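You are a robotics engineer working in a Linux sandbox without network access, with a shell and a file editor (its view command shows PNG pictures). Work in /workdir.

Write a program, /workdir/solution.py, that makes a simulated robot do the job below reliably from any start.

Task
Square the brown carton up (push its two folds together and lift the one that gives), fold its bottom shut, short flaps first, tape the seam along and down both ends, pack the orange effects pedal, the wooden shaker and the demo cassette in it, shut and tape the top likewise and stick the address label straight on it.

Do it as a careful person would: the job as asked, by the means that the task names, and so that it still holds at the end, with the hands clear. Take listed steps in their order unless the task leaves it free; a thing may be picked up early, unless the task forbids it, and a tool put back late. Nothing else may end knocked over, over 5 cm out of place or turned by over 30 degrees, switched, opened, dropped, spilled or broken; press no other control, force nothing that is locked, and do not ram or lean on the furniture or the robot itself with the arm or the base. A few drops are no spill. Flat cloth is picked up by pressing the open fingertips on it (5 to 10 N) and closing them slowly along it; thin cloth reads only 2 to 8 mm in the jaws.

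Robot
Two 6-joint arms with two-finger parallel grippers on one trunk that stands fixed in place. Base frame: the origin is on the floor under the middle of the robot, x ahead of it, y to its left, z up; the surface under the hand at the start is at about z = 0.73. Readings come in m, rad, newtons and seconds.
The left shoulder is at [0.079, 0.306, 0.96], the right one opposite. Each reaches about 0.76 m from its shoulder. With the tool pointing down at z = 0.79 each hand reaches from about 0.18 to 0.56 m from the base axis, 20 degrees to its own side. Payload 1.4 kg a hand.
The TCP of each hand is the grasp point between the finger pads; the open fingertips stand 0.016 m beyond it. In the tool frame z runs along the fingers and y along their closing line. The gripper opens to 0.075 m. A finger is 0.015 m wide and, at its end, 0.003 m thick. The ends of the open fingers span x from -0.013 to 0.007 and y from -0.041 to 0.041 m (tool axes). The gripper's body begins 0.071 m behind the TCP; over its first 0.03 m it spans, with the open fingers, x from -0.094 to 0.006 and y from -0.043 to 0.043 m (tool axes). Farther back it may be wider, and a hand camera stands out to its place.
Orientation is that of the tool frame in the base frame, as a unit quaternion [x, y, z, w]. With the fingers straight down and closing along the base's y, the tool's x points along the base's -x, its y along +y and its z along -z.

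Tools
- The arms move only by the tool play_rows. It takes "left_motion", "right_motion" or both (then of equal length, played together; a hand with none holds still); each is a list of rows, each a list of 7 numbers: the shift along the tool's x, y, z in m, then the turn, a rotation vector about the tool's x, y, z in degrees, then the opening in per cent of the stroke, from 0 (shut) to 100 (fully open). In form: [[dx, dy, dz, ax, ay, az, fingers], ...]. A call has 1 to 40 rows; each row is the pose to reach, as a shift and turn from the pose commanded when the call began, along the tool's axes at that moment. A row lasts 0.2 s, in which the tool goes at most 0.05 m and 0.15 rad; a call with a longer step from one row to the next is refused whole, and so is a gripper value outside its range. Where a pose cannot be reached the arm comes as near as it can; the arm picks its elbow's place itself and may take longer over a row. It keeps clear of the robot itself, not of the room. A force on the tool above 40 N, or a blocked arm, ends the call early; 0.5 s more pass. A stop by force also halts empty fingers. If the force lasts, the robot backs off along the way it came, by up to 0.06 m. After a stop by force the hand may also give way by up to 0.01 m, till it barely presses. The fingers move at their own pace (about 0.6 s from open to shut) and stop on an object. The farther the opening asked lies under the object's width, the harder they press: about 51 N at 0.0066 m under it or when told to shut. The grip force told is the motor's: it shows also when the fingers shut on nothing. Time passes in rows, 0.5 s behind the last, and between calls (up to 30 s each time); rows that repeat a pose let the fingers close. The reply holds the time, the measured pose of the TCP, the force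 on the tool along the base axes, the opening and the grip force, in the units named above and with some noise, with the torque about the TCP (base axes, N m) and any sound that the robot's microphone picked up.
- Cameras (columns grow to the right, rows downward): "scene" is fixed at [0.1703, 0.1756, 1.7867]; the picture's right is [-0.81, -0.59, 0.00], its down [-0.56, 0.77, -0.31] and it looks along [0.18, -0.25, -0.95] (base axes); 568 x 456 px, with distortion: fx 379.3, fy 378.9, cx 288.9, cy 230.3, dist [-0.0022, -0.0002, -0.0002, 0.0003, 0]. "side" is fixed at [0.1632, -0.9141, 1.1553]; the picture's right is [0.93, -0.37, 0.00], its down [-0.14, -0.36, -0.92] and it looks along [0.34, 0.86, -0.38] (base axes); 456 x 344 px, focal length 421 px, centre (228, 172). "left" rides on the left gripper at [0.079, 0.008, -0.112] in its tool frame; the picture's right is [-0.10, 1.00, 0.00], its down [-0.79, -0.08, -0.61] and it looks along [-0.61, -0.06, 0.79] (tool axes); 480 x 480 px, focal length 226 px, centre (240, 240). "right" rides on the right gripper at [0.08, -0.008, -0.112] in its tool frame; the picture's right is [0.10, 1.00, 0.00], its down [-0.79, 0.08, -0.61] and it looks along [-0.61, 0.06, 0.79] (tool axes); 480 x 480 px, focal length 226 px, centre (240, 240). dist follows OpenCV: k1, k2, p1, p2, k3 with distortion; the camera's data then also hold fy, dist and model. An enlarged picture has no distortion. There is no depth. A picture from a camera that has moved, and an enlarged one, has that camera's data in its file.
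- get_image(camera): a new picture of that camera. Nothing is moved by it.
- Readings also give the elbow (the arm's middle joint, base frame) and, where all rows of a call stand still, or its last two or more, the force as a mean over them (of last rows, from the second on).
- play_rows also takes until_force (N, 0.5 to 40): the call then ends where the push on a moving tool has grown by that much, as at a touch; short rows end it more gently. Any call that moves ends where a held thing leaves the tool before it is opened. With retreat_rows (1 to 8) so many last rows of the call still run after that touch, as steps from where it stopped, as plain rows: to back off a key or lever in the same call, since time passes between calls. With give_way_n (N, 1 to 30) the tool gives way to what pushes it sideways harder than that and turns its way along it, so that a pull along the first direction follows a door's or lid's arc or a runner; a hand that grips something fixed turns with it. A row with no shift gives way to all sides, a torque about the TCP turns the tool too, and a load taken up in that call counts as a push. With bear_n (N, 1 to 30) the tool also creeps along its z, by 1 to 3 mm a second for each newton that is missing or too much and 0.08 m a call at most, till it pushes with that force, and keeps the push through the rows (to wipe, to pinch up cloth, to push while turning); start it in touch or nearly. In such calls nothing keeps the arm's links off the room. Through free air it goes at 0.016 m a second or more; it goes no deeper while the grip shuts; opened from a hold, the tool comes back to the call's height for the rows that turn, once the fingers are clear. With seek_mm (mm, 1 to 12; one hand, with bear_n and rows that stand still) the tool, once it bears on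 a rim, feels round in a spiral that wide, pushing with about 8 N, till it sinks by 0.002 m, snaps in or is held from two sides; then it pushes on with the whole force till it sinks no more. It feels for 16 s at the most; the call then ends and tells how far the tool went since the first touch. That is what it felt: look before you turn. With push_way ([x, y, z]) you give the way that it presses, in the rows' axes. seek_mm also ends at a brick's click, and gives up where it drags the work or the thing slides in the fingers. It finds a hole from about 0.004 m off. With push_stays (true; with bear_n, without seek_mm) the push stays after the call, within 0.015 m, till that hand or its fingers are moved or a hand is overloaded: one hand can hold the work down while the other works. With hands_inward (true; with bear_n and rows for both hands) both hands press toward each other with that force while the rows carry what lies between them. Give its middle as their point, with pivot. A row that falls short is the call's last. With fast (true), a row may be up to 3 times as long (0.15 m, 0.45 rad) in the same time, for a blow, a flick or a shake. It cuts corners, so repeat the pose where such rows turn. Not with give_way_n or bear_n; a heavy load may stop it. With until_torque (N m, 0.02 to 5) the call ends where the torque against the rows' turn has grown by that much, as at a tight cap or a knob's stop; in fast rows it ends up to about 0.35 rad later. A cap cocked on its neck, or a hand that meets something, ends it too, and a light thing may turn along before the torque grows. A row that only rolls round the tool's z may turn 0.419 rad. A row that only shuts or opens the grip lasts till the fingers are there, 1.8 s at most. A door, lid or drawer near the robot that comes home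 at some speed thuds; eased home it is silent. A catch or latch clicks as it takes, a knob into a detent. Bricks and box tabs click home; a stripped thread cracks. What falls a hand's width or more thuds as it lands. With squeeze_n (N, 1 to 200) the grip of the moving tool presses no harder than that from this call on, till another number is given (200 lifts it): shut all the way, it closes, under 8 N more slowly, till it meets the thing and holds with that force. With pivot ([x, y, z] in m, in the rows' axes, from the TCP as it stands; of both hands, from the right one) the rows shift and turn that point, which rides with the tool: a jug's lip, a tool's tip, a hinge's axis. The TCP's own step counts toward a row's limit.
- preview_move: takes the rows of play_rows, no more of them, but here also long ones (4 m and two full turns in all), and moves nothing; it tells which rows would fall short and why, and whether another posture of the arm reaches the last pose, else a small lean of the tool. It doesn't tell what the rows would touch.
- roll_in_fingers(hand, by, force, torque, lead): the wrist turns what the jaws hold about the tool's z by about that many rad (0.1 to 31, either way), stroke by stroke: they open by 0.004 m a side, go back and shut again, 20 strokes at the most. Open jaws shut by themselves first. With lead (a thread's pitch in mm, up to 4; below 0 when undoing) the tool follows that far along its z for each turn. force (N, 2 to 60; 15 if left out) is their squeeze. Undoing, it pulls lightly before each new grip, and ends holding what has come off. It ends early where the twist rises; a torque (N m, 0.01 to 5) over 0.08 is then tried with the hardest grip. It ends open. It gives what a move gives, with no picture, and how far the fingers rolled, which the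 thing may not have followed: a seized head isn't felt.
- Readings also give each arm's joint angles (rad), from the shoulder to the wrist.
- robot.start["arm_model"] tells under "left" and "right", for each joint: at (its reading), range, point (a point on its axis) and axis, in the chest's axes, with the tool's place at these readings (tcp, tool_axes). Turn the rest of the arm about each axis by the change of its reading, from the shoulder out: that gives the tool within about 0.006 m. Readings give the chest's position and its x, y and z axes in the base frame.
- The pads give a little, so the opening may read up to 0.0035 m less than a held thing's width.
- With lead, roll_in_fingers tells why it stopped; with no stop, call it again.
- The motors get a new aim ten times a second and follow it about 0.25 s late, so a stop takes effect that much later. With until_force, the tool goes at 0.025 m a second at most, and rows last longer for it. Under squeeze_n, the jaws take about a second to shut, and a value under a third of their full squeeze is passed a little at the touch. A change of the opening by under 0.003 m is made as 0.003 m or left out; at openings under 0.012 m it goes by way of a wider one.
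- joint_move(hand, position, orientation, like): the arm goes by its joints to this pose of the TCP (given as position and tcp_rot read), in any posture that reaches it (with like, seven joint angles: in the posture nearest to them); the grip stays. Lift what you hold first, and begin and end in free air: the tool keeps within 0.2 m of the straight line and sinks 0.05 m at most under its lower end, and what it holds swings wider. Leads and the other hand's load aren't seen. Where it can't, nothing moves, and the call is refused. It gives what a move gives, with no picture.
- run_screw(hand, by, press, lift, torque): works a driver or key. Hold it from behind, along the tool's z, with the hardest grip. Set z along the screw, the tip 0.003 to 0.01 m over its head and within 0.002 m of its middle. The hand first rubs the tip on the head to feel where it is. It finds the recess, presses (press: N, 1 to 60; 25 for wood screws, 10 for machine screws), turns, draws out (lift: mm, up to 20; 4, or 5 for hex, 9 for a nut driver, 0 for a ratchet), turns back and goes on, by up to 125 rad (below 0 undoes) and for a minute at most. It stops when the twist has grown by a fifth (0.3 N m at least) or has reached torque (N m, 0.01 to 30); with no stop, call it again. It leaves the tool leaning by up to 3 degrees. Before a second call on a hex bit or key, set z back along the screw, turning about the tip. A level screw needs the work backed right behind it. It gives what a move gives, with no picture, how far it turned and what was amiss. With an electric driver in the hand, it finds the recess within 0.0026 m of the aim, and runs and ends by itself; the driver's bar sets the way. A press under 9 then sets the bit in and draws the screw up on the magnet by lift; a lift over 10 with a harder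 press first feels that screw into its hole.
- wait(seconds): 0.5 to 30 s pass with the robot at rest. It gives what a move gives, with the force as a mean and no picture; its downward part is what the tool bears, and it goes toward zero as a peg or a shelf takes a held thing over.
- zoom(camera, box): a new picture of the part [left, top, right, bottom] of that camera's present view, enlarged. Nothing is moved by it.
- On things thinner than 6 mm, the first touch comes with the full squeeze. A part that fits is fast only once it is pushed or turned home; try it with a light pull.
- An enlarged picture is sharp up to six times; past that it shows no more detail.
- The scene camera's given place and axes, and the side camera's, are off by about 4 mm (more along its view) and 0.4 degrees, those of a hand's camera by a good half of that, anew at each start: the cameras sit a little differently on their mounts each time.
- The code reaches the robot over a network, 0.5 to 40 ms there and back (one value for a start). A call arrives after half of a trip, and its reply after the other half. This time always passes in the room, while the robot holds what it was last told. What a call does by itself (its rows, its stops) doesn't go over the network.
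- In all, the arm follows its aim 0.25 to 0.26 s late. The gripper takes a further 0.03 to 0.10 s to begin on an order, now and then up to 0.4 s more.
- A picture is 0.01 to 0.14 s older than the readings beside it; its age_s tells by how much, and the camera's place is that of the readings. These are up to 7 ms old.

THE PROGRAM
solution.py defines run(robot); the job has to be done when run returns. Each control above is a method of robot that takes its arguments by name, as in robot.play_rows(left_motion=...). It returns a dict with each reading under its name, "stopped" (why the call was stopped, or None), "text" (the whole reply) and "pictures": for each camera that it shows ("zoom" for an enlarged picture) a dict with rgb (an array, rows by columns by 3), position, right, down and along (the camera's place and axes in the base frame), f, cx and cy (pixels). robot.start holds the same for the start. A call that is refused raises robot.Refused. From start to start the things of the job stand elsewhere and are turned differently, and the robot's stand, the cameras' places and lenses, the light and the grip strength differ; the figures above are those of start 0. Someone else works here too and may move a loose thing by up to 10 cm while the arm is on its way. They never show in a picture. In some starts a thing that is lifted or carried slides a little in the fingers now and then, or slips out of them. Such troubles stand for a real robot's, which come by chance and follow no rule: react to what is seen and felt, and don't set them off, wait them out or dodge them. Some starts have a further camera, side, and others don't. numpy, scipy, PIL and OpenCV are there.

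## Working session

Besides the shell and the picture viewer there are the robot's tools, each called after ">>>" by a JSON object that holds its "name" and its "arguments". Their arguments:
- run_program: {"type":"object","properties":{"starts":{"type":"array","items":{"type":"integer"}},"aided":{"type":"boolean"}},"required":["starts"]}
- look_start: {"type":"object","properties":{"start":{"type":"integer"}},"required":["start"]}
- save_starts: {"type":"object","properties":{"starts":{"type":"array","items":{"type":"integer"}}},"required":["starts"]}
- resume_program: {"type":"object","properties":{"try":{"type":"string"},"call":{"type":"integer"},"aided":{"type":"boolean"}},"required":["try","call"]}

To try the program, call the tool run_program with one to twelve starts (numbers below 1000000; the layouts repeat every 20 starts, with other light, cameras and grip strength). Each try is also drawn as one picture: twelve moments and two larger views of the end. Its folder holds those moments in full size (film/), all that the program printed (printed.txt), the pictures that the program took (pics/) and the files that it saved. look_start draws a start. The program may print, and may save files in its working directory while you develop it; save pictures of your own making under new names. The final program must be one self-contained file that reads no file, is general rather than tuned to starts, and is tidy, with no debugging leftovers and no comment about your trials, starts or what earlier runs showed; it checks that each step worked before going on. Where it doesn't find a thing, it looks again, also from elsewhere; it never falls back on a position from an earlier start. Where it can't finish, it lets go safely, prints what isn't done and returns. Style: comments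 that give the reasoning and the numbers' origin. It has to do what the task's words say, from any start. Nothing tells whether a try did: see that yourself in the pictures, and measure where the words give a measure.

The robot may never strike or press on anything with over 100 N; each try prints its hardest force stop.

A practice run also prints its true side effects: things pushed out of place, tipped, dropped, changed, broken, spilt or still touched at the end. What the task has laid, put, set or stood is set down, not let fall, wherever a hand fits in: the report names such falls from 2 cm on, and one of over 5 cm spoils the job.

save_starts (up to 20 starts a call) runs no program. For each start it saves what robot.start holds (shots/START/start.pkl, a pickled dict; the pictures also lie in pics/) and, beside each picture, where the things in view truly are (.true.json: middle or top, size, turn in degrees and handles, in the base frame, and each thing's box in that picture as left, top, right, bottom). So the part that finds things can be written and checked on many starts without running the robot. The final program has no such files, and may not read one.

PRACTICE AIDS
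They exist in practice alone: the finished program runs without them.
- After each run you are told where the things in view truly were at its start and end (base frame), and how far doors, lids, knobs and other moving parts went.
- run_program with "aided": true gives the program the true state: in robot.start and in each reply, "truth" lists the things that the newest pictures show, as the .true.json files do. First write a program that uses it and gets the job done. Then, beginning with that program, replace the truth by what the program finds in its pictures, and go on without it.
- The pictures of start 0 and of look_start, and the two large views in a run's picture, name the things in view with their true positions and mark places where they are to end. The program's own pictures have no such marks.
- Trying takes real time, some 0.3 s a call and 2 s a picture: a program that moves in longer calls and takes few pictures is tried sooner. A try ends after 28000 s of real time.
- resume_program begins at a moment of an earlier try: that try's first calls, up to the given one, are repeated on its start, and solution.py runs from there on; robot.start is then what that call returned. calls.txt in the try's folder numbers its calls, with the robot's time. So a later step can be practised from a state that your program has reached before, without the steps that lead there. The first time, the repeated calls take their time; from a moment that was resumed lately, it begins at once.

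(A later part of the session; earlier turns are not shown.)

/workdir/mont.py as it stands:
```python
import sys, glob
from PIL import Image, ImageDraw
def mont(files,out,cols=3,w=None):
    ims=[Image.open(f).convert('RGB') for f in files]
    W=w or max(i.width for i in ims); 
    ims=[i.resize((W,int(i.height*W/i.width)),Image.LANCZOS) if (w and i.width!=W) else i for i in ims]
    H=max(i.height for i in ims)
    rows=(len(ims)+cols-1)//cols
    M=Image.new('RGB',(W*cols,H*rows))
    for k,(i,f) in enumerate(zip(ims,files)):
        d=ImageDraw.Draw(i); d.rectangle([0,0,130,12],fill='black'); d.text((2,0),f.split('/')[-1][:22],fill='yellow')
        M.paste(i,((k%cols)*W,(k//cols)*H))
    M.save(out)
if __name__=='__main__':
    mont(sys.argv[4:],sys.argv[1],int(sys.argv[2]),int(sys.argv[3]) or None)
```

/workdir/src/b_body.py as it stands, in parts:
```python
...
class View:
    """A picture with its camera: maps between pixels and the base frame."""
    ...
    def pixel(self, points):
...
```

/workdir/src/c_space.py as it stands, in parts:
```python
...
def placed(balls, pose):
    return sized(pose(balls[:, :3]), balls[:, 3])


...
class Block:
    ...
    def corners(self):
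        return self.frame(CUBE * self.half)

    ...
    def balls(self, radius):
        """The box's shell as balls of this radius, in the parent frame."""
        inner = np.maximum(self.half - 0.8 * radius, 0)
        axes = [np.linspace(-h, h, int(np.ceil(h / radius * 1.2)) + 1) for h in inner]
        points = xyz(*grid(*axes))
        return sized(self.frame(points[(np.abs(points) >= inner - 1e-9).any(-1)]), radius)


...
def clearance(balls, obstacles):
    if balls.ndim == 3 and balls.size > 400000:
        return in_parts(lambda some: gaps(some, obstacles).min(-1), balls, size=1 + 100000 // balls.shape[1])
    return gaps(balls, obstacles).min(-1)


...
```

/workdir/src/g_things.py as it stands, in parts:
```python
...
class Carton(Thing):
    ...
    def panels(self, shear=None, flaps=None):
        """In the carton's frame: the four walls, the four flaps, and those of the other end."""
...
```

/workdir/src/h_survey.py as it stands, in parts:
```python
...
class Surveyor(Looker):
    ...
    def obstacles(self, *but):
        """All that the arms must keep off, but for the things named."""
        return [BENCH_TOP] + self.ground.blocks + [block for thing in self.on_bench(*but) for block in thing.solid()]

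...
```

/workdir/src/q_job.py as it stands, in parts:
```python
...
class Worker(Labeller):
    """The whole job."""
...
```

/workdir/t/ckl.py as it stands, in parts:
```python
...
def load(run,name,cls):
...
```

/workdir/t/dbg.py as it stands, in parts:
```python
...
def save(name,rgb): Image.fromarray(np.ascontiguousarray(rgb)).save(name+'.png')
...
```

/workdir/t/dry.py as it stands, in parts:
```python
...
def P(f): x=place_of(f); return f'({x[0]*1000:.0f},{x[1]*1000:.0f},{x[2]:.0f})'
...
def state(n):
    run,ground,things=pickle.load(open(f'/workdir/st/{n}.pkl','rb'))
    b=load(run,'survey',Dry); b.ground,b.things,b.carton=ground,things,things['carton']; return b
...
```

View /workdir/v/a.png

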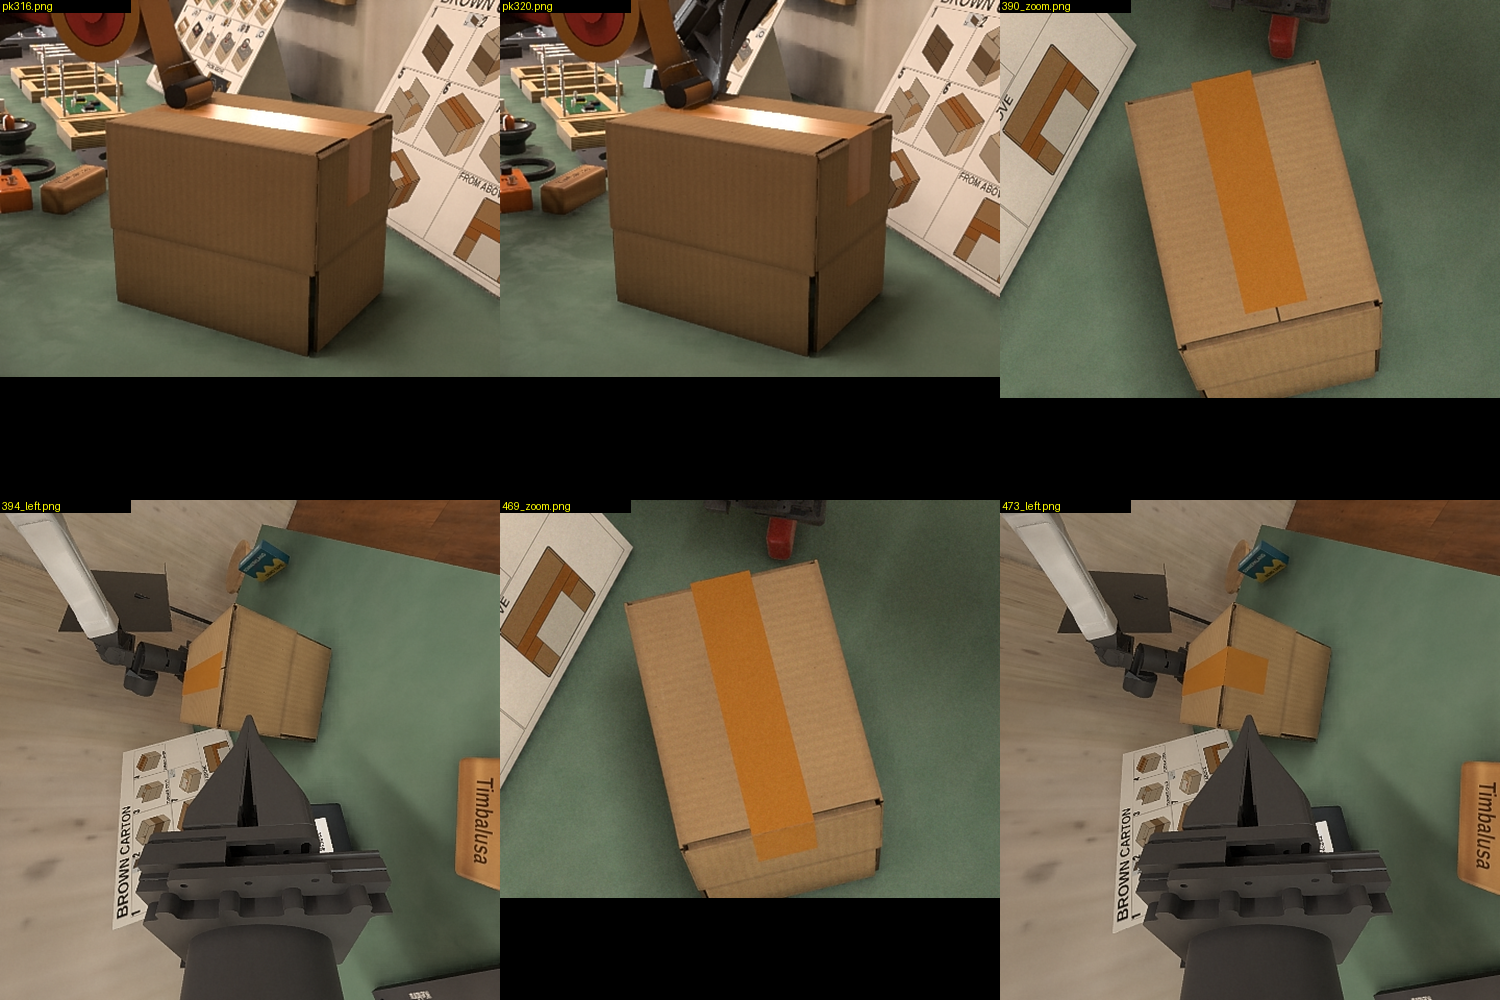

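```bash
cd /workdir; awk '/MARK close1/{f=1} /MARK seal1/{f=0} f' runs/100_start12/log.txt | grep -v "^tape" | cut -c1-170 | head -120
```

```text
MARK close1 call 277 t=477 real 261 MB 250
arrange 0 0.42 1.13 [1.0, 1.0, 1.0, 0.42, 1.0, 1.0, 1.0]
confirm tape gun 0.96 [-0.8 -2.3  0.5]
[287 t=490] taken tape gun right 0.0218 [ 0.26  0.   -0.97]
holder 1.0 [ 0.57 -0.   -0.82]
flaps hold it up 13.0 [90. 80. 49. 49.]
[294 t=510] peek held [-0.0319 -0.0016  0.1771] [-1.3  1.6 16.3] th=89 bbf=90 fbf=90 lbf=96 rbf=90 [0.369, -0.199, 0.856] -58 90
[295 t=513] roll [-140.  -55.  -10.    0.    0.] [-141.   -2.  -56.] [ 1. -0. -1.]
[296 t=515] roll [-118.  -62.  -10.    2.    0.] [-121.   -0.  -61.] [4. 0. 1.]
[297 t=516] roll [-120.  -62.  -10.    6.    0.] [-117.   -1.  -61.] [ 7. -0.  1.]
[298 t=519] roll [-120.    0.  -10.    6.    0.] [-116.   -2.   -6.] [ 4. -1.  0.]
[299 t=519] peek leg th=89 bbf=90 fbf=90 lbf=96 rbf=90 [0.369, -0.199, 0.856] -58 90
[300 t=521] roll [-120.    4.  -10.    0.    0.] [-121.   -1.    2.] [ 1.  0. -0.]
[301 t=522] roll [-108.   24.  -10.    0.    0.] [-110.   -1.   20.] [-0.  1.  1.]
[302 t=523] roll [-100.   18.  -10.    0.    0.] [-100.   -0.   16.] [ 1.  0. -0.]
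[303 t=525] roll [-100.   12.  -10.    0.    7.] [-100.   -1.   11.] [-0.  1.  7.]
[304 t=528] roll [-40.  11.  -8.   1.   7.] [-45.   1.  11.] [1. 0. 8.]
[305 t=528] peek first end th=89 bbf=90 fbf=90 lbf=96 rbf=92 [0.369, -0.199, 0.856] -58 90
[309 t=541] roll [20. 11. 15.  1.  7.] [21.  3. 11.] [1. 1. 7.]
[310 t=544] roll [50. 11. 35.  1.  7.] [52. -0. 12.] [ 1. -0.  8.]
[311 t=547] roll [70. 12. 55.  1.  7.] [69. -3. 10.] [-0. -1.  6.]
[312 t=550] roll [85. 10. 78.  1.  7.] [82. -3.  7.] [ 2. -0.  7.]
[313 t=550] peek top th=89 bbf=90 fbf=53 lbf=96 rbf=90 [0.369, -0.198, 0.856] -58 90
anchor [0.54] [  0.075 -45.     65.    -30.   ]
[317 t=556] peek anchor [-0.0788  0.0433  0.1783] [ 0.6 -0.4 14.2] th=89 bbf=90 fbf=53 lbf=96 rbf=90 [0.369, -0.198, 0.856] -58 90
[318 t=558] roll [88.  7. 78.  1.  6.] [85. -4.  7.] [ 1. -0.  5.]
[319 t=558] roll [94.  7. 78.  1.  6.] [92. -2.  7.] [2. 0. 5.]
[320 t=559] roll [100.   7.  78.   1.   6.] [98. -2.  7.] [ 1. -0.  6.]
[321 t=560] roll [106.   7.  78.   1.   6.] [105.  -2.   7.] [ 1. -1.  6.]
[322 t=561] roll [112.   7.  78.   1.   4.] [118.   5.   2.] [-0.  1.  3.]
[323 t=562] roll [118.   7.  78.   1.   4.] [128.   6. -18.] [ 1. -1. -0.]
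[324 t=563] roll [128. -14.  78.  -2.   0.] [124.   0. -13.] [-0. -1.  1.]
[325 t=565] roll [124. -14.  78.  -6.   1.] [121.   0. -13.] [-6.  1.  0.]
[326 t=567] roll [124. -40.  64.  -6.   1.] [120.  -3. -38.] [-5. -0.  0.]
[327 t=568] roll [124. -67.  50.  -6.   1.] [118.  -3. -63.] [-5.  1.  0.]
[328 t=568] peek second end [-0.0787  0.0431  0.1783] [ 0.7 -0.7 13.4] th=90 bbf=90 fbf=53 lbf=96 rbf=90 [0.369, -0.199, 0.856] -58 90
[329 t=570] roll [118. -63.  42.  -3.   0.] [119.   1. -62.] [-5.  0. -0.]
[330 t=572] roll [118. -63.  33.  -3.   0.] [122.   9. -53.] [-4.  1.  2.]
[331 t=576] roll [153. -63.  45.   0.   0.] [153.  -1. -64.] [ 0.  1. -0.]
[332 t=576] peek cut th=90 bbf=90 fbf=53 lbf=96 rbf=90 [0.369, -0.199, 0.856] -58 90
[342 t=599] track 0.86 [  0.438  -0.162 -58.779] 91 [90. 90. 90. 90.] | true th=90 bbf=53 fbf=53 lbf=96 rbf=87 [0.369, -0.2, 0.856] -58 90 err [ 4. -2.  1.] -0.8
[345 t=604] track 0.88 [  0.438  -0.162 -58.926] 90 [90. 90. 90. 90.] | true th=90 bbf=53 fbf=53 lbf=96 rbf=87 [0.369, -0.2, 0.856] -58 90 err [ 4. -2.  1.] -0.9
[346 t=604] track 0.86 [  0.438  -0.162 -58.791] 91 [90. 90. 90. 90.] | true th=90 bbf=53 fbf=53 lbf=96 rbf=87 [0.369, -0.2, 0.856] -58 90 err [ 3. -2.  1.] -0.8
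arrange 0 0.46 1.17 [1.0, 1.0, 1.0, 0.46, 1.0, 1.0, 1.0]
confirm tape gun 0.96 [ 1.6 -4.1  0.3]
[366 t=652] taken tape gun right 0.0218 [ 0.26  0.   -0.97]
holder 1.0 [ 0.57 -0.   -0.82]
flaps hold it up 10.0 [90. 90. 90. 90.]
[373 t=672] peek held [-0.0324 -0.0034  0.1771] [-1.4  2.  16.8] th=90 bbf=90 fbf=90 lbf=96 rbf=90 [0.37, -0.199, 0.856] -58 90
[374 t=674] roll [-140.  -55.  -10.    0.    0.] [-139.   -2.  -58.] [1. 1. 1.]
[375 t=676] roll [-118.  -62.  -10.    2.    0.] [-120.   -1.  -63.] [4. 0. 0.]
[376 t=678] roll [-120.  -62.  -10.    6.    0.] [-117.   -1.  -62.] [5. 0. 1.]
[377 t=680] roll [-120.    0.  -10.    6.    0.] [-116.   -3.   -9.] [ 4. -1. -0.]
[378 t=680] peek leg th=90 bbf=90 fbf=90 lbf=96 rbf=90 [0.37, -0.199, 0.856] -58 90
[379 t=683] roll [-120.    4.  -10.    0.    0.] [-122.   -2.   -1.] [1. 1. 1.]
[380 t=684] roll [-108.   24.  -10.    0.    0.] [-108.   -0.   19.] [ 0. -1. -0.]
[381 t=685] roll [-100.   18.  -10.    0.    0.] [-101.    1.   19.] [1. 1. 1.]
[382 t=687] roll [-100.   12.  -10.    0.    7.] [-104.    3.   17.] [ 1. -1.  9.]
[383 t=690] roll [-40.  17.  -8.   1.   7.] [-47.   4.  17.] [1. 1. 7.]
[384 t=690] peek first end th=90 bbf=90 fbf=90 lbf=96 rbf=90 [0.37, -0.199, 0.856] -58 90
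[388 t=702] roll [20. 17. 15.  1.  7.] [22.  4. 18.] [1. 1. 8.]
[389 t=706] roll [50. 18. 35.  1.  7.] [53.  1. 18.] [ 1. -0.  8.]
[390 t=709] roll [70. 18. 55.  1.  7.] [71. -1. 14.] [ 0. -0.  6.]
[391 t=712] roll [85. 14. 78.  1.  7.] [83. -2.  9.] [ 1. -0.  6.]
[392 t=712] peek top th=89 bbf=90 fbf=53 lbf=96 rbf=90 [0.368, -0.198, 0.856] -59 90
anchor [0.46] [  0.075 -45.     65.    -30.   ]
[396 t=718] peek anchor [-0.0781  0.0505  0.1783] [ 2.9  1.2 14.3] th=89 bbf=90 fbf=53 lbf=96 rbf=90 [0.368, -0.198, 0.856] -59 90
[397 t=719] roll [89.  9. 78.  1.  6.] [ 81. -12.   8.] [ 2. -2.  8.]
[398 t=720] roll [95.  9. 78.  1.  6.] [ 87. -12.   8.] [ 1. -1.  5.]
[399 t=721] roll [101.   9.  78.   1.   6.] [95. -9.  8.] [ 2. -2.  5.]
[400 t=722] roll [107.   9.  78.   1.   4.] [103.  -6.   9.] [ 1. -2.  4.]
[401 t=723] roll [113.   9.  78.   1.   4.] [111.  -4.   9.] [ 1. -0.  5.]
[402 t=724] roll [119.   9.  78.   1.   4.] [117.  -1.   9.] [ 1. -1.  4.]
[403 t=725] roll [125.   9.  78.   1.   4.] [136.   4. -11.] [ 0. -0.  1.]
[404 t=726] roll [136. -12.  78.  -2.   0.] [133.  -1. -11.] [-0. -1.  2.]
[405 t=728] roll [133. -12.  78.  -6.   1.] [129.  -1. -10.] [-6. -1.  1.]
[406 t=729] roll [133. -38.  64.  -6.   1.] [128.  -2. -36.] [-6.  0. -1.]
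[407 t=731] roll [133. -65.  50.  -6.   1.] [125.  -3. -62.] [-6.  1. -1.]
[408 t=731] peek second end [-0.0781  0.0492  0.1783] [ 2.1 -0.1 12.9] th=89 bbf=90 fbf=53 lbf=96 rbf=90 [0.367, -0.199, 0.856] -59 90
[409 t=733] roll [125. -62.  42.  -3.   0.] [125.   1. -60.] [-4.  0.  0.]
[410 t=735] roll [125. -62.  33.  -3.   0.] [129.  11. -51.] [-4.  0.  2.]
[411 t=738] roll [160. -62.  45.   0.   0.] [160.  -0. -65.] [ 0. -0. -0.]
[412 t=738] peek cut th=89 bbf=90 fbf=53 lbf=96 rbf=90 [0.367, -0.199, 0.856] -59 90
[423 t=762] track 0.86 [  0.436  -0.161 -58.617] 91 [90. 90. 90. 90.] | true th=89 bbf=53 fbf=53 lbf=96 rbf=88 ftf=2 [0.367, -0.199, 0.856] -59 90 err [ 5. -3.  1.] 0.4
[426 t=767] track 0.89 [  0.437  -0.162 -58.717] 91 [90. 90. 90. 90.] | true th=89 bbf=53 fbf=53 lbf=96 rbf=88 ftf=2 [0.367, -0.199, 0.856] -59 90 err [ 5. -4.  1.] 0.3
[427 t=767] track 0.87 [  0.436  -0.161 -58.595] 90 [90. 90. 90. 90.] | true th=89 bbf=53 fbf=53 lbf=96 rbf=88 ftf=2 [0.367, -0.199, 0.856] -59 90 err [ 4. -2.  1.] 0.4
arrange 0 0.42 1.13 [1.0, 1.0, 1.0, 0.42, 1.0, 1.0, 1.0]
confirm tape gun 0.96 [  7.4 -19.8   0.3]
confirm tape gun 0.96 [-0.2 -2.7  0.7]
[455 t=823] taken tape gun right 0.0218 [ 0.26  0.   -0.97]
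holder 1.0 [ 0.57 -0.   -0.82]
flaps hold it up 9.0 [90. 90. 90. 90.]
[462 t=844] peek held [-0.0326 -0.0035  0.1774] [-0.4  1.5 15.8] th=89 bbf=90 fbf=90 lbf=96 rbf=90 [0.369, -0.198, 0.856] -59 90
[463 t=846] roll [-140.  -55.  -10.    0.    0.] [-141.   -1.  -56.] [1. 0. 1.]
[464 t=848] roll [-118.  -62.  -10.    2.    0.] [-119.    0.  -62.] [ 4. -0.  1.]
[465 t=850] roll [-120.  -62.  -10.    6.    0.] [-117.   -0.  -62.] [ 5. -0.  1.]
[466 t=852] roll [-120.    0.  -10.    6.    0.] [-116.   -3.   -5.] [6. 1. 1.]
[467 t=852] peek leg th=89 bbf=90 fbf=90 lbf=96 rbf=90 [0.369, -0.198, 0.856] -59 90
[468 t=854] roll [-120.    4.  -10.    0.    0.] [-121.   -1.    1.] [-0.  1.  1.]
[469 t=855] roll [-108.   24.  -10.    0.    0.] [-110.   -0.   20.] [-0. -0.  1.]
[470 t=856] roll [-100.   18.  -10.    0.    0.] [-101.   -1.   16.] [0. 1. 1.]
[471 t=858] roll [-100.   12.  -10.    0.    7.] [-103.   -0.   10.] [-0. -1.  7.]
[472 t=861] roll [-40.  10.  -8.   1.   7.] [-45.   2.  10.] [2. 0. 8.]
[473 t=861] peek first end th=89 bbf=90 fbf=90 lbf=96 rbf=90 [0.369, -0.198, 0.856] -59 90
[477 t=874] roll [20. 10. 15.  1.  7.] [21.  4. 11.] [1. 1. 8.]
[478 t=877] roll [50. 11. 35.  1.  7.] [51.  1. 12.] [1. 1. 7.]
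[479 t=880] roll [70. 12. 55.  1.  7.] [69. -1. 10.] [1. 0. 7.]
[480 t=884] roll [85. 10. 78.  1.  7.] [83. -1.  7.] [ 1. -1.  6.]
[481 t=884] peek top th=89 bbf=90 fbf=90 lbf=96 rbf=90 [0.369, -0.197, 0.856] -59 90
anchor [0.51] [  0.075 -45.     65.    -30.   ]
[485 t=890] peek anchor [-0.0778  0.0417  0.1782] [ 0.7 -0.2 14.3] th=89 bbf=90 fbf=90 lbf=96 rbf=90 [0.368, -0.198, 0.856] -59 90
[486 t=890] roll [89.  7. 78.  1.  6.] [86. -1.  7.] [1. 0. 6.]
[487 t=892] roll [95.  7. 78.  1.  6.] [93. -2.  7.] [ 1. -1.  6.]
[488 t=892] roll [101.   7.  78.   1.   6.] [98. -1.  7.] [ 1. -0.  7.]
[489 t=893] roll [107.   7.  78.   1.   4.] [105.   0.   8.] [ 1. -1.  5.]
[490 t=894] roll [113.   7.  78.   1.   4.] [126.   8. -11.] [ 2. -1.  1.]
[491 t=896] roll [126. -14.  78.  -2.   0.] [123.   1. -14.] [-0. -1.  0.]
[492 t=897] roll [123. -14.  78.  -6.   1.] [120.   0. -14.] [-6.  1.  1.]
[493 t=899] roll [123. -40.  64.  -6.   1.] [119.  -4. -41.] [-6.  0. -0.]
[494 t=901] roll [123. -67.  50.  -6.   1.] [117.  -2. -65.] [-5.  1.  0.]
```

```bash
cd /workdir; R=runs/100_start12; python3 mont.py v/a.png 3 500 $R/pk299.png $R/pk305.png $R/pk313.png $R/pk467.png $R/pk473.png $R/pk481.png; grep -h "roll \[-120.    0.  -10.    6" runs/100*/log.txt runs/097*/log.txt | cut -c1-120
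```

```text
[262 t=448] roll [-120.    0.  -10.    6.    0.] [-115.   -2.   -3.] [7. 0. 2.]
[534 t=948] roll [-120.    0.  -10.    6.    0.] [-117.   -1.   -6.] [ 5.  0. -1.]
[277 t=498] roll [-120.    0.  -10.    6.    0.] [-116.   -2.   -5.] [ 5.  0. -1.]
[574 t=1042] roll [-120.    0.  -10.    6.    0.] [-117.   -1.   -6.] [ 6.  0. -1.]
[298 t=519] roll [-120.    0.  -10.    6.    0.] [-116.   -2.   -6.] [ 4. -1.  0.]
[377 t=680] roll [-120.    0.  -10.    6.    0.] [-116.   -3.   -9.] [ 4. -1. -0.]
[466 t=852] roll [-120.    0.  -10.    6.    0.] [-116.   -3.   -5.] [6. 1. 1.]
[780 t=1424] roll [-120.    0.  -10.    6.    0.] [-116.   -1.   -5.] [ 5. -1. -1.]
[308 t=541] roll [-120.    0.  -10.    6.    0.] [-116.   -1.   -5.] [ 6. -0. -1.]
[609 t=1075] roll [-120.    0.  -10.    6.    0.] [-117.   -2.   -6.] [ 5. -0. -1.]
[301 t=546] roll [-120.    0.  -10.    6.    0.] [-117.   -2.   -0.] [ 5.  0. -0.]
[376 t=685] roll [-120.    0.  -10.    6.    0.] [-117.    0.    2.] [ 4. -1. -1.]
[280 t=500] roll [-120.    0.  -10.    6.    0.] [-116.   -1.   -4.] [6. 0. 1.]
[581 t=1032] roll [-120.    0.  -10.    6.    0.] [-116.   -0.   -6.] [ 5.  1. -0.]
[268 t=479] roll [-120.    0.  -10.    6.    0.] [-116.   -2.   -4.] [ 6.  1. -1.]
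[521 t=935] roll [-120.    0.  -10.    6.    0.] [-116.   -1.   -5.] [ 6.  0. -0.]
[269 t=470] roll [-120.    0.  -10.    6.    0.] [-73. -11.  -1.] [ 3. -0.  1.]
[530 t=945] roll [-120.    0.  -10.    6.    0.] [-116.   -0.   -6.] [ 6.  0. -1.]
[279 t=498] roll [-120.    0.  -10.    6.    0.] [-61. -11.   9.] [1. 1. 1.]
[256 t=479] roll [-120.    0.  -10.    6.    0.] [-115.   -3.   -5.] [ 5. -0. -1.]
[307 t=593] roll [-120.    0.  -10.    6.    0.] [-116.   -3.   -4.] [5. 1. 0.]
[616 t=1212] roll [-120.    0.  -10.    6.    0.] [-115.    1.   -2.] [ 5.  0. -0.]
[344 t=609] roll [-120.    0.  -10.    6.    0.] [-117.   -3.   -6.] [ 4. -1. -0.]
[604 t=1128] roll [-120.    0.  -10.    6.    0.] [-116.   -2.   -3.] [ 5. -0. -1.]
[265 t=544] roll [-120.    0.  -10.    6.    0.] [-116.   -1.   -5.] [ 5.  0. -1.]
[543 t=1103] roll [-120.    0.  -10.    6.    0.] [-117.   -0.   -5.] [ 5.  0. -0.]
[257 t=490] roll [-120.    0.  -10.    6.    0.] [-116.   -1.   -6.] [ 6. -0. -0.]
```

View /workdir/v/a.png

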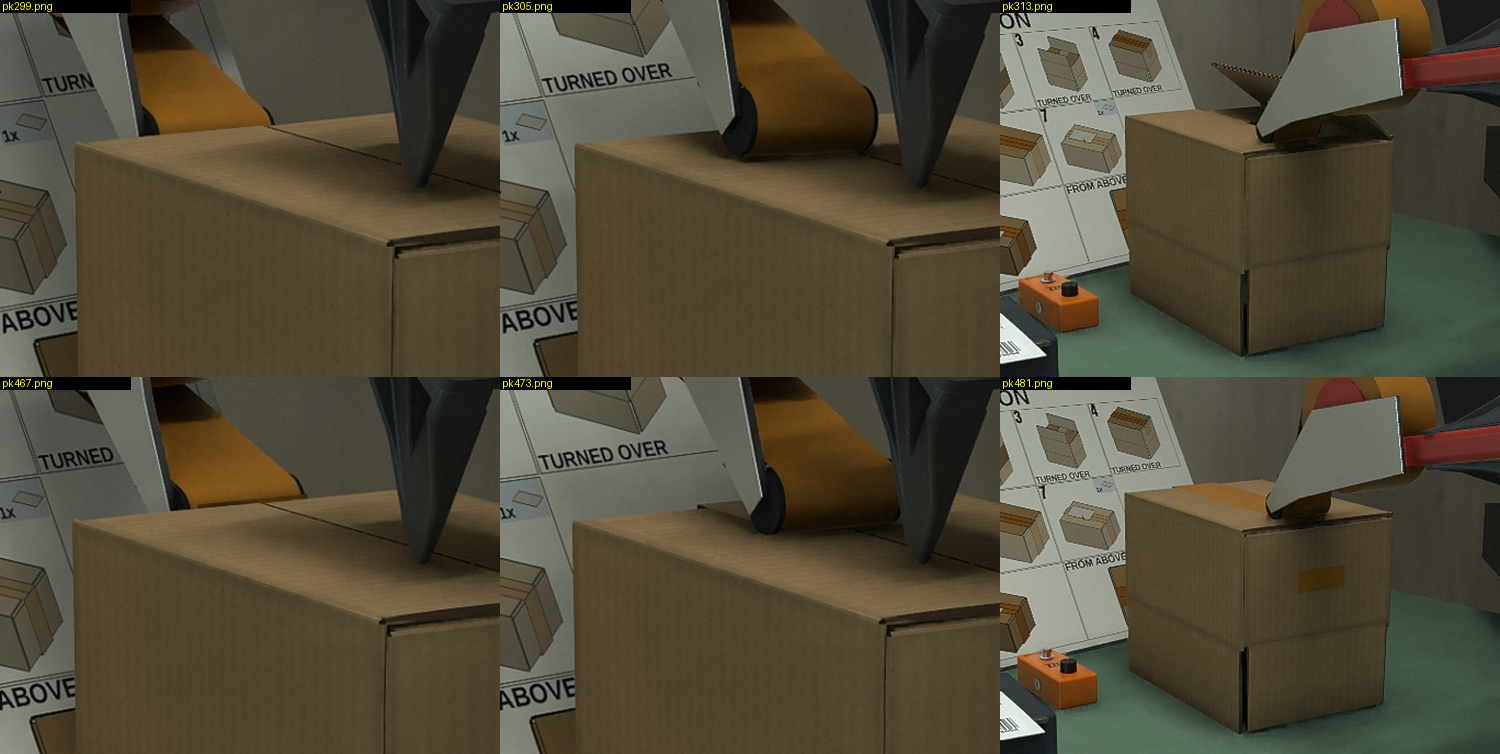

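```bash
cd /workdir; R=runs/100_start2; python3 mont.py v/a.png 4 400 $R/pics/070_scene.png $R/pics/071_zoom.png $R/pics/072_zoom.png $R/pics/073_*.png; grep -v "^ *\(File\|\^\|~\)" runs/100_start11/log.txt | cut -c1-200 | head -130
```

```text
errors eff [-0.  0.] 0.2 sha [-0.  1.] -0.3 cas [-1.  0.] 1.0 lab [-0. -0.] -0.2 tap [-1.  2.] 0.0
MARK survey call 66 t=96 real 109 MB 203
places [  0.44  -0.22 -58.  ] [ 0.53 -0.26]
[67 t=96] track 1.0 [   0.322   -0.174 -111.1  ] 88 [0. 0. 0. 0.] | true th=2  [0.322, -0.175, 0.732] -111 0 
arrange 109 0.35 0.28 [0.47, 1.0, 1.0, 0.94, 1.0, 1.0]
shift cassette right 3.43 [ 0.5023 -0.1739 96.0033] [  0.3    0.12 -15.  ]
confirm cassette 0.76 [ 2.7  2.4 -1.5]
[74 t=127] taken cassette right 0.0162 [ 0.  0. -1.]
spread 0.004 [ 0.4  0.6 -1. ] [ 1.  -0.1 -1. ] 0.06 0.08 0
confirm carton 0.9 [-0.9  1.5  3.3]
[148 t=224]   !! stopped in row 2 (left hand): the force on the tool passed its limit at 40 N (the readings are from after the 
landed left 0.0001 [-0.109  0.005  0.003]
landed right -0.0025 [0.265 0.004 0.002]
[153 t=230] push 4 0 [-0.107  0.005  0.005] [0.254 0.001 0.003]
[154 t=232] push 10 0 [-0.105  0.004  0.006] [0.252 0.003 0.003]
[155 t=234] push 13 0 [-0.104  0.004  0.006] [0.25  0.003 0.014]
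[156 t=236] push 16 8 [-0.103  0.004  0.006] [0.248 0.004 0.024]
[157 t=237] push 16 15 [-0.103  0.004  0.006] [0.244 0.006 0.04 ]
[158 t=239] push 12.8 25 [-0.104  0.004  0.006] [0.239 0.009 0.058]
[159 t=240] push 9.6 40 [-0.106  0.005  0.006] [0.238 0.009 0.071]
[160 t=240] peek 40 th=21 bbf=6 fbf=4 lbf=-3 rbf=-4 
[161 t=243] push 5 20 [-0.108  0.005  0.005] [0.244 0.002 0.051]
[162 t=246] push 0 0 [-0.11   0.005  0.004] [0.258 0.002 0.007]
[164 t=246] track 1.0 [   0.322   -0.174 -111.388] 88 [0. 0. 0. 0.] | true th=7  [0.322, -0.173, 0.732] -112 0 
arrange 109 0.39 1.11 [0.47, 1.0, 1.0, 0.94, 1.0, 1.0]
spread 0.004 [ 0.4  0.6 -1. ] [ 1.  -0.1 -1. ] 0.06 0.08 0
confirm carton 0.91 [20.6  0.8  2.2]
[169 t=261] track 1.0 [   0.322   -0.174 -111.346] 88 [0. 0. 0. 0.] | true th=7  [0.322, -0.173, 0.732] -112 0 
[170 t=261] track 1.0 [   0.322   -0.174 -111.277] 88 [0. 0. 0. 0.] | true th=7  [0.322, -0.173, 0.732] -112 0 
arrange 109 0.38 1.11 [0.46, 1.0, 1.0, 0.94, 1.0, 1.0]
spread 0.004 [ 0.4  0.6 -1. ] [ 1.  -0.1 -1. ] 0.06 0.08 0
landed left 0.0006 [-0.113  0.004  0.004]
landed right -0.0024 [0.265 0.002 0.002]
[178 t=283] push 4 0 [-0.106  0.001  0.005] [0.25  0.    0.006]
[179 t=285] push 10 0 [-0.104  0.001  0.006] [ 0.249 -0.     0.007]
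[180 t=287] push 17 0 [-0.091 -0.007  0.007] [ 0.231 -0.006  0.031]
[181 t=288] push 20 8 [-0.091 -0.007  0.007] [ 0.23  -0.006  0.031]
[182 t=290] push 20 15 [-0.091 -0.007  0.007] [ 0.233 -0.004  0.032]
[183 t=291] push 16.0 25 [-0.091 -0.007  0.008] [ 0.24  -0.001  0.041]
[184 t=293] push 12.0 40 [-0.095 -0.005  0.008] [0.24  0.002 0.059]
[185 t=293] peek 40 th=14 bbf=4 fbf=14 lbf=-12 rbf=-3 
[186 t=295] push 6 60 [-0.107 -0.002  0.004] [0.223 0.026 0.095]
[187 t=297] push 4.5 80 [-0.111 -0.001  0.005] [0.133 0.011 0.142]
[188 t=299] push 4 92 [-0.111 -0.002  0.005] [0.109 0.006 0.142]
[189 t=300] push 4 92 [-0.111 -0.001  0.005] [0.109 0.004 0.147]
[190 t=304] push 4 92 [-0.054  0.078  0.006] [0.166 0.085 0.15 ]
[191 t=306] push 2.5 102 [-0.054  0.078  0.005] [0.165 0.094 0.126]
[192 t=306] peek 104 th=86 fbf=6 lbf=-4 ltf=4 [0.39, -0.253, 0.759] -100 15
[193 t=307] push 7 106 [0.102 0.014 0.122] [ 7.5  0.5 -0.4]
resync left 0.015 0.04
[196 t=315] push 7 115 [0.055 0.008 0.122] [0.6 0.2 0.5]
[197 t=317] push 5 127 [0.026 0.007 0.112] [-0.5  0.1  0.9]
[198 t=318] push 5 137 [0.007 0.006 0.095] [-0.4  0.6  0.4]
[199 t=318] peek over th=30 fbf=6 lbf=-4 
[200 t=321] push 1 120 [0.034 0.003 0.127] [-0.2  0.2 -0.1]
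[201 t=323] push 0 105 [0.068 0.002 0.145] [-0.2 -0.7  0.1]
[202 t=325] push 0 88 [0.111 0.004 0.154] [-0.7  0.4  0.5]
[204 t=327] track 0.62 [   0.375   -0.259 -111.277] 85 [0. 0. 0. 0.] | true th=30  [0.436, -0.129, 0.77] -102 22 err [ -61. -130.  -38.] -9.3
[206 t=330] track 0.47 [   0.375   -0.259 -111.277] 85 [0. 0. 0. 0.] | true th=30  [0.436, -0.129, 0.77] -102 22 err [ -61. -130.  -38.] -9.3
[207 t=330] track 0.7 [   0.447   -0.13  -103.582] 85 [0. 0. 0. 0.] | true th=30  [0.436, -0.129, 0.77] -102 22 
TROUBLE Traceback (most recent call last):
    step()
    ("square the carton up", lambda: (self.reserve((FIRST_TOP, SECOND_TOP)), self.square())),
    self.track("flat", "lying")
    raise Failed("the carton does not lie or stand as it should")
a_base.Failed: the carton does not lie or stand as it should

[212 t=338] track 0.7 [   0.447   -0.13  -103.582] 85 [0. 0. 0. 0.] | true th=30  [0.436, -0.129, 0.77] -102 22 
[213 t=338] track 0.8 [   0.447   -0.13  -103.582] 85 [0. 0. 0. 0.] | true th=30  [0.436, -0.129, 0.77] -102 22 
[214 t=338] track 0.7 [   0.447   -0.13  -103.582] 85 [0. 0. 0. 0.] | true th=30  [0.436, -0.129, 0.77] -102 22 
TROUBLE Traceback (most recent call last):
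    self.track("flat", "lying", "standing")
    raise Failed("the carton does not lie or stand as it should")
a_base.Failed: the carton does not lie or stand as it should

[219 t=345] track 0.7 [   0.447   -0.13  -103.582] 85 [0. 0. 0. 0.] | true th=30  [0.436, -0.129, 0.77] -102 22 
[220 t=345] track 0.8 [   0.447   -0.13  -103.582] 85 [0. 0. 0. 0.] | true th=30  [0.436, -0.129, 0.77] -102 22 
[221 t=345] track 0.7 [   0.447   -0.13  -103.582] 85 [0. 0. 0. 0.] | true th=30  [0.436, -0.129, 0.77] -102 22 
TROUBLE Traceback (most recent call last):
    self.track("flat", "lying", "standing")
    raise Failed("the carton does not lie or stand as it should")
a_base.Failed: the carton does not lie or stand as it should

[226 t=353] track 0.7 [   0.447   -0.13  -103.582] 85 [0. 0. 0. 0.] | true th=30  [0.436, -0.129, 0.77] -102 22 
[227 t=353] track 0.8 [   0.447   -0.13  -103.582] 85 [0. 0. 0. 0.] | true th=30  [0.436, -0.129, 0.77] -102 22 
[228 t=353] track 0.71 [   0.446   -0.13  -103.56 ] 85 [0. 0. 0. 0.] | true th=30  [0.436, -0.129, 0.77] -102 22 
TROUBLE Traceback (most recent call last):
    self.track("flat", "lying", "standing")
    raise Failed("the carton does not lie or stand as it should")
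a_base.Failed: the carton does not lie or stand as it should

Traceback (most recent call last):
a_base.Failed: the carton does not lie or stand as it should

[229 t=353] peek failed th=30  
```

View /workdir/v/a.png

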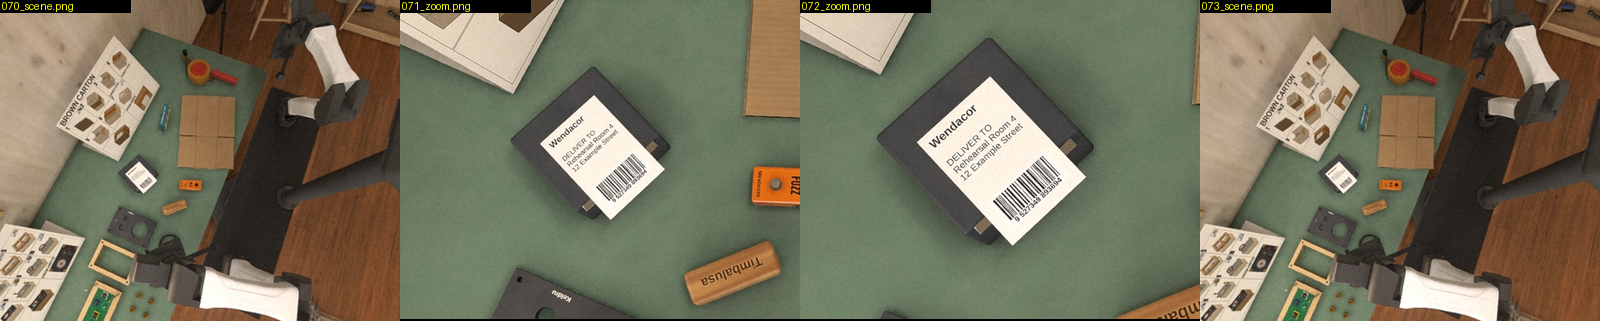

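```bash
cd /workdir; R=runs/100_start11; ls $R/*.png; python3 mont.py v/a.png 3 500 $R/pk160.png $R/pk185.png $R/pk192.png $R/pk199.png $R/pk229.png $R/pics/000_scene.png; sed -n '76,152p' $R/calls.txt | awk '{printf "%s:%s ",$1,substr($4,1,4)}'
```

```text
runs/100_start11/film.png
runs/100_start11/pk160.png
runs/100_start11/pk185.png
runs/100_start11/pk192.png
runs/100_start11/pk199.png
runs/100_start11/pk229.png
runs/100_start11/trk068.png
runs/100_start11/trk165.png
runs/100_start11/trk170.png
runs/100_start11/trk171.png
runs/100_start11/trk205.png
runs/100_start11/trk207.png
runs/100_start11/trk208.png
runs/100_start11/trk213.png
runs/100_start11/trk214.png
runs/100_start11/trk215.png
runs/100_start11/trk220.png
runs/100_start11/trk221.png
runs/100_start11/trk222.png
runs/100_start11/trk227.png
runs/100_start11/trk228.png
runs/100_start11/trk229.png
76:play 77:play 78:play 79:play 80:play 81:play 82:zoom 83:zoom 84:play 85:get_ 86:zoom 87:zoom 88:zoom 89:zoom 90:zoom 91:zoom 92:zoom 93:zoom 94:zoom 95:zoom 96:zoom 97:zoom 98:zoom 99:zoom 100:zoom 101:zoom 102:zoom 103:zoom 104:zoom 105:zoom 106:zoom 107:zoom 108:zoom 109:zoom 110:zoom 111:zoom 112:zoom 113:zoom 114:zoom 115:zoom 116:zoom 117:zoom 118:play 119:wait 120:get_ 121:play 122:wait 123:get_ 124:play 125:wait 126:get_ 127:play 128:play 129:wait 130:get_ 131:play 132:wait 133:get_ 134:play 135:play 136:wait 137:get_ 138:play 139:play 140:wait 141:get_ 142:play 143:play 144:play 145:get_ 146:play 147:play 148:play 149:play 150:play 151:play 152:play 
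```

View /workdir/v/a.png

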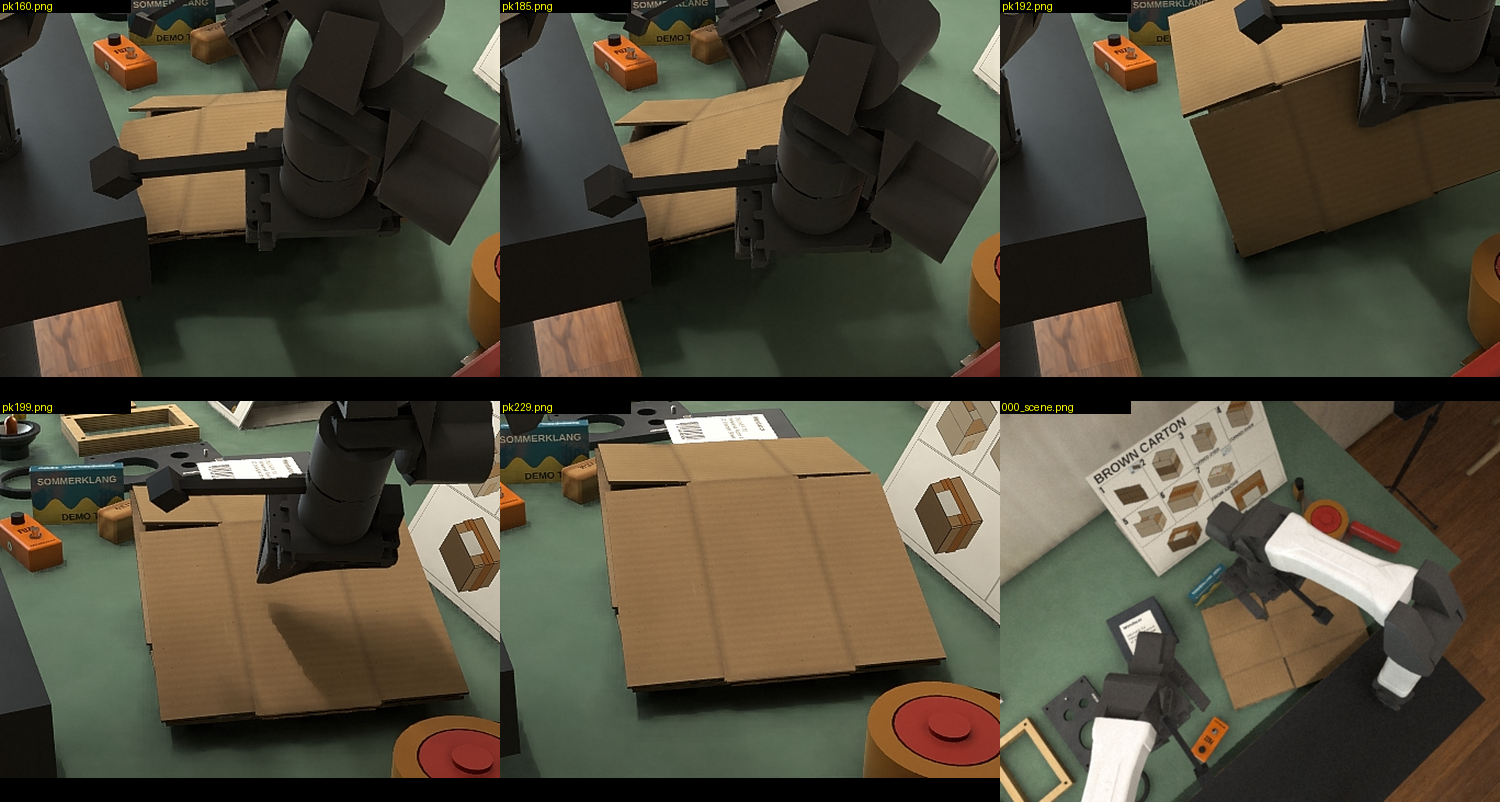

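```bash
cd /workdir; grep -n "trunk" src/c_space.py | head; sed -n '/self.trunk =/,/^$/p' src/c_space.py; grep -B3 -A2 "passed its limit" runs/100_start4/log.txt | cut -c1-170; cd t; cat > p18.py <<'E'
from dry import *
for n in range(20):
    b=state(n)
    if b is None: continue
    c=b.carton; l=copy.copy(c); l.stance='lying'
    tube=np.vstack([p.balls(0.005) for s in (10,25,45,70,92) for p in l.panels(s)])
    B=placed(tube,c.frame)
    print(n,P(c.frame),sorted((round(1000*float(clearance(B,[o]))),o.name) for o in b.trunk+b.obstacles(c)[1:])[:3])
E
python3 p18.py; cd ..; R=runs/100_start11; ls $R/pics | grep png | sed -n '36,44p' | tr '\n' ' '
```

```text
174:        self.trunk = [Block("plate", Pose((x - 0.045, 0, z - 0.07)), (0.23, 0.76, 0.03)),
176:        self.trunk += [Block("pedestal", Pose(self.arm[h].base - 0.02 * UP), (0.08, 0.08, 0.12)) for h in HANDS]
213:        room = np.minimum(clearance(balls, list(far) + self.trunk), self.body_gap(hand, q)) / 0.03
221:        obstacles = list(obstacles) + self.trunk + [self.other(hand)]
        self.trunk = [Block("plate", Pose((x - 0.045, 0, z - 0.07)), (0.23, 0.76, 0.03)),
                      Block("mast", Pose((x - 0.09, 0, z + 0.4)), (0.12, 0.12, 0.9))]
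        self.trunk += [Block("pedestal", Pose(self.arm[h].base - 0.02 * UP), (0.08, 0.08, 0.12)) for h in HANDS]
        self.core = [span((-0.2, x + 0.078), (-0.412, 0.412), (0, z - 0.117))]  # what GUARD has to stay off
        self.core += [Block("pedestal", Pose(self.arm[h].base - 0.02 * UP), (0.055, 0.055, 0.09)) for h in HANDS]

arrange 101 0.43 1.15 [1.0, 1.0, 1.0, 1.0, 1.0, 1.0]
spread 0.004 [ 0.4  0.9 -1. ] [ 1.   0.9 -1. ] 0.06 0.0 0
confirm carton 0.51 [-2.3  3.2  0.1]
[73 t=120]   !! stopped in row 3 (left hand): the force on the tool passed its limit at 40 N (the readings are from after the 
[74 t=121]   !! stopped in row 2 (left hand): the force on the tool passed its limit at 40 N (the readings are from after the 
[75 t=122]   !! stopped in row 3 (left hand): the force on the tool passed its limit at 40 N (the readings are from after the 
landed left 0.0019 [-0.107  0.011  0.005]
landed right 0.0021 [0.261 0.009 0.006]
0 (433,-218,-70) [(-10, 'tape gun'), (37, 'effects pedal'), (40, 'tape gun')]
1 (368,-126,-85) [(19, 'effects pedal'), (61, 'cassette'), (65, 'tape gun')]
2 (336,-115,-70) [(40, 'tape gun'), (50, 'effects pedal'), (50, 'plate')]
3 (423,-184,-90) [(-7, 'tape gun'), (11, 'shaker'), (29, 'cassette')]
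4 (395,-47,-96) [(24, 'tape gun'), (27, 'cassette'), (27, 'effects pedal')]
5 (474,-85,-90) [(50, 'cassette'), (52, 'tape gun'), (64, 'label')]
6 (387,-151,-118) [(9, 'effects pedal'), (11, 'tape gun'), (46, 'cassette')]
7 (393,-221,-75) [(6, 'tape gun'), (52, 'effects pedal'), (53, 'tape gun')]
8 (376,-85,-90) [(20, 'shaker'), (32, 'effects pedal'), (51, 'cassette')]
9 (376,-187,-90) [(11, 'effects pedal'), (50, 'cassette'), (52, 'tape gun')]
10 (396,-131,-78) [(19, 'effects pedal'), (87, 'label'), (100, 'cassette')]
11 (322,-176,-111) [(12, 'cassette'), (18, 'plate'), (22, 'tape gun')]
12 (478,-8,-123) [(-3, 'label'), (8, 'effects pedal'), (17, 'cassette')]
13 (272,-122,-71) [(-12, 'plate'), (52, 'cassette'), (75, 'label')]
14 (331,-183,-80) [(34, 'label'), (35, 'label'), (38, 'effects pedal')]
15 (399,-60,-85) [(18, 'shaker'), (29, 'effects pedal'), (80, 'label')]
16 (290,-271,-58) [(-13, 'tape gun'), (-4, 'plate'), (29, 'pedestal')]
17 (372,-141,-90) [(51, 'cassette'), (53, 'effects pedal'), (53, 'tape gun')]
18 (453,-70,-86) [(1, 'tape gun'), (27, 'cassette'), (54, 'effects pedal')]
19 (402,-104,-94) [(25, 'effects pedal'), (31, 'tape gun'), (50, 'cassette')]
074_scene.png 075_zoom.png 076_zoom.png 077_scene.png 079_zoom.png 085_right.png 099_zoom.png 100_zoom.png 102_scene.png 
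```

```bash
cd /workdir; sed -n '165,203p' src/c_space.py; cd t; cat > p18.py <<'E'
from dry import *
from PIL import Image
ims=[]
for n in (11,13):
    s=pickle.load(open(f'/workdir/shots/{n}/start.pkl','rb'))
    b=Worker(types.SimpleNamespace(start=s))
    print(b.arm['right'].base, list(s['pictures']))
    if 'side' not in s['pictures']: continue
    v=View(s['pictures']['side']); im=cv2.resize(v.rgb,None,fx=2,fy=2)
    for blk,col in ((b.trunk[0],(255,0,255)),(b.core[0],(0,255,255))):
        C=blk.corners()
        for i,j in EDGES: cv2.line(im,*[tuple((2*v.pixel(C[k])).round().astype(int).tolist()) for k in (i,j)],col,1)
    ims.append(im[:688,:700])
Image.fromarray(np.hstack(ims)).save('/workdir/v/a.png')
E
python3 p18.py
```

```text
class Mover(Body):
    """A body that knows what stands around it and plans its moves."""

    def __init__(self, robot):
        super().__init__(robot)
        self.load = {h: np.zeros((0, 4)) for h in HANDS}  # what each hand holds, as balls in the tool frame
        self.rng = np.random.default_rng(0)
        x, z = self.arm["left"].base[[0, 2]]
        # The plate that carries the arms, the mast between them and the arms' pedestals.
        self.trunk = [Block("plate", Pose((x - 0.045, 0, z - 0.07)), (0.23, 0.76, 0.03)),
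                      Block("mast", Pose((x - 0.09, 0, z + 0.4)), (0.12, 0.12, 0.9))]
        self.trunk += [Block("pedestal", Pose(self.arm[h].base - 0.02 * UP), (0.08, 0.08, 0.12)) for h in HANDS]
        self.core = [span((-0.2, x + 0.078), (-0.412, 0.412), (0, z - 0.117))]  # what GUARD has to stay off
        self.core += [Block("pedestal", Pose(self.arm[h].base - 0.02 * UP), (0.055, 0.055, 0.09)) for h in HANDS]

    def carried(self, hand, opening=None):
        opening = self.grip[hand] if opening is None else opening
        return np.vstack([hand_balls(opening), self.load[hand]])

    def body_gap(self, hand, q):
        """How much nearer to its body the robot would let an arm come."""
        pose, points, _ = self.arm[hand].chain(q)
        return clearance(np.concatenate([placed(GUARD, pose), sized(points[..., 3:4, :], 0.074)], -2), self.core) - 0.004

    def guard(self, hand, command):
        """An arm as the robot takes it when it keeps the two apart: as commanded and read, fingers open, links 14 mm thicker.

        That agrees with preview_move to about 15 mm.
        """
        balls = arm_balls(self.read[hand], self.arm[hand].solve(command)[0], hand_balls(0.075)[np.r_[0:48:3, 48:68]])
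        balls[..., -11:, 3] += 0.014
        return balls

    def other(self, hand):
        """The other arm as an obstacle."""
        h = HANDS[hand == "left"]
        return Cloud(h + " arm", np.vstack([arm_balls(self.arm[h], self.joints(h), self.carried(h))[20:],
                                            placed(self.guard(h, self.cmd[h]), self.arm[hand].mount)]))

[ 0.0601 -0.2999  0.9602] ['scene', 'right', 'left', 'side']
[ 0.06   -0.2998  0.9603] ['scene', 'right', 'left', 'side']
```

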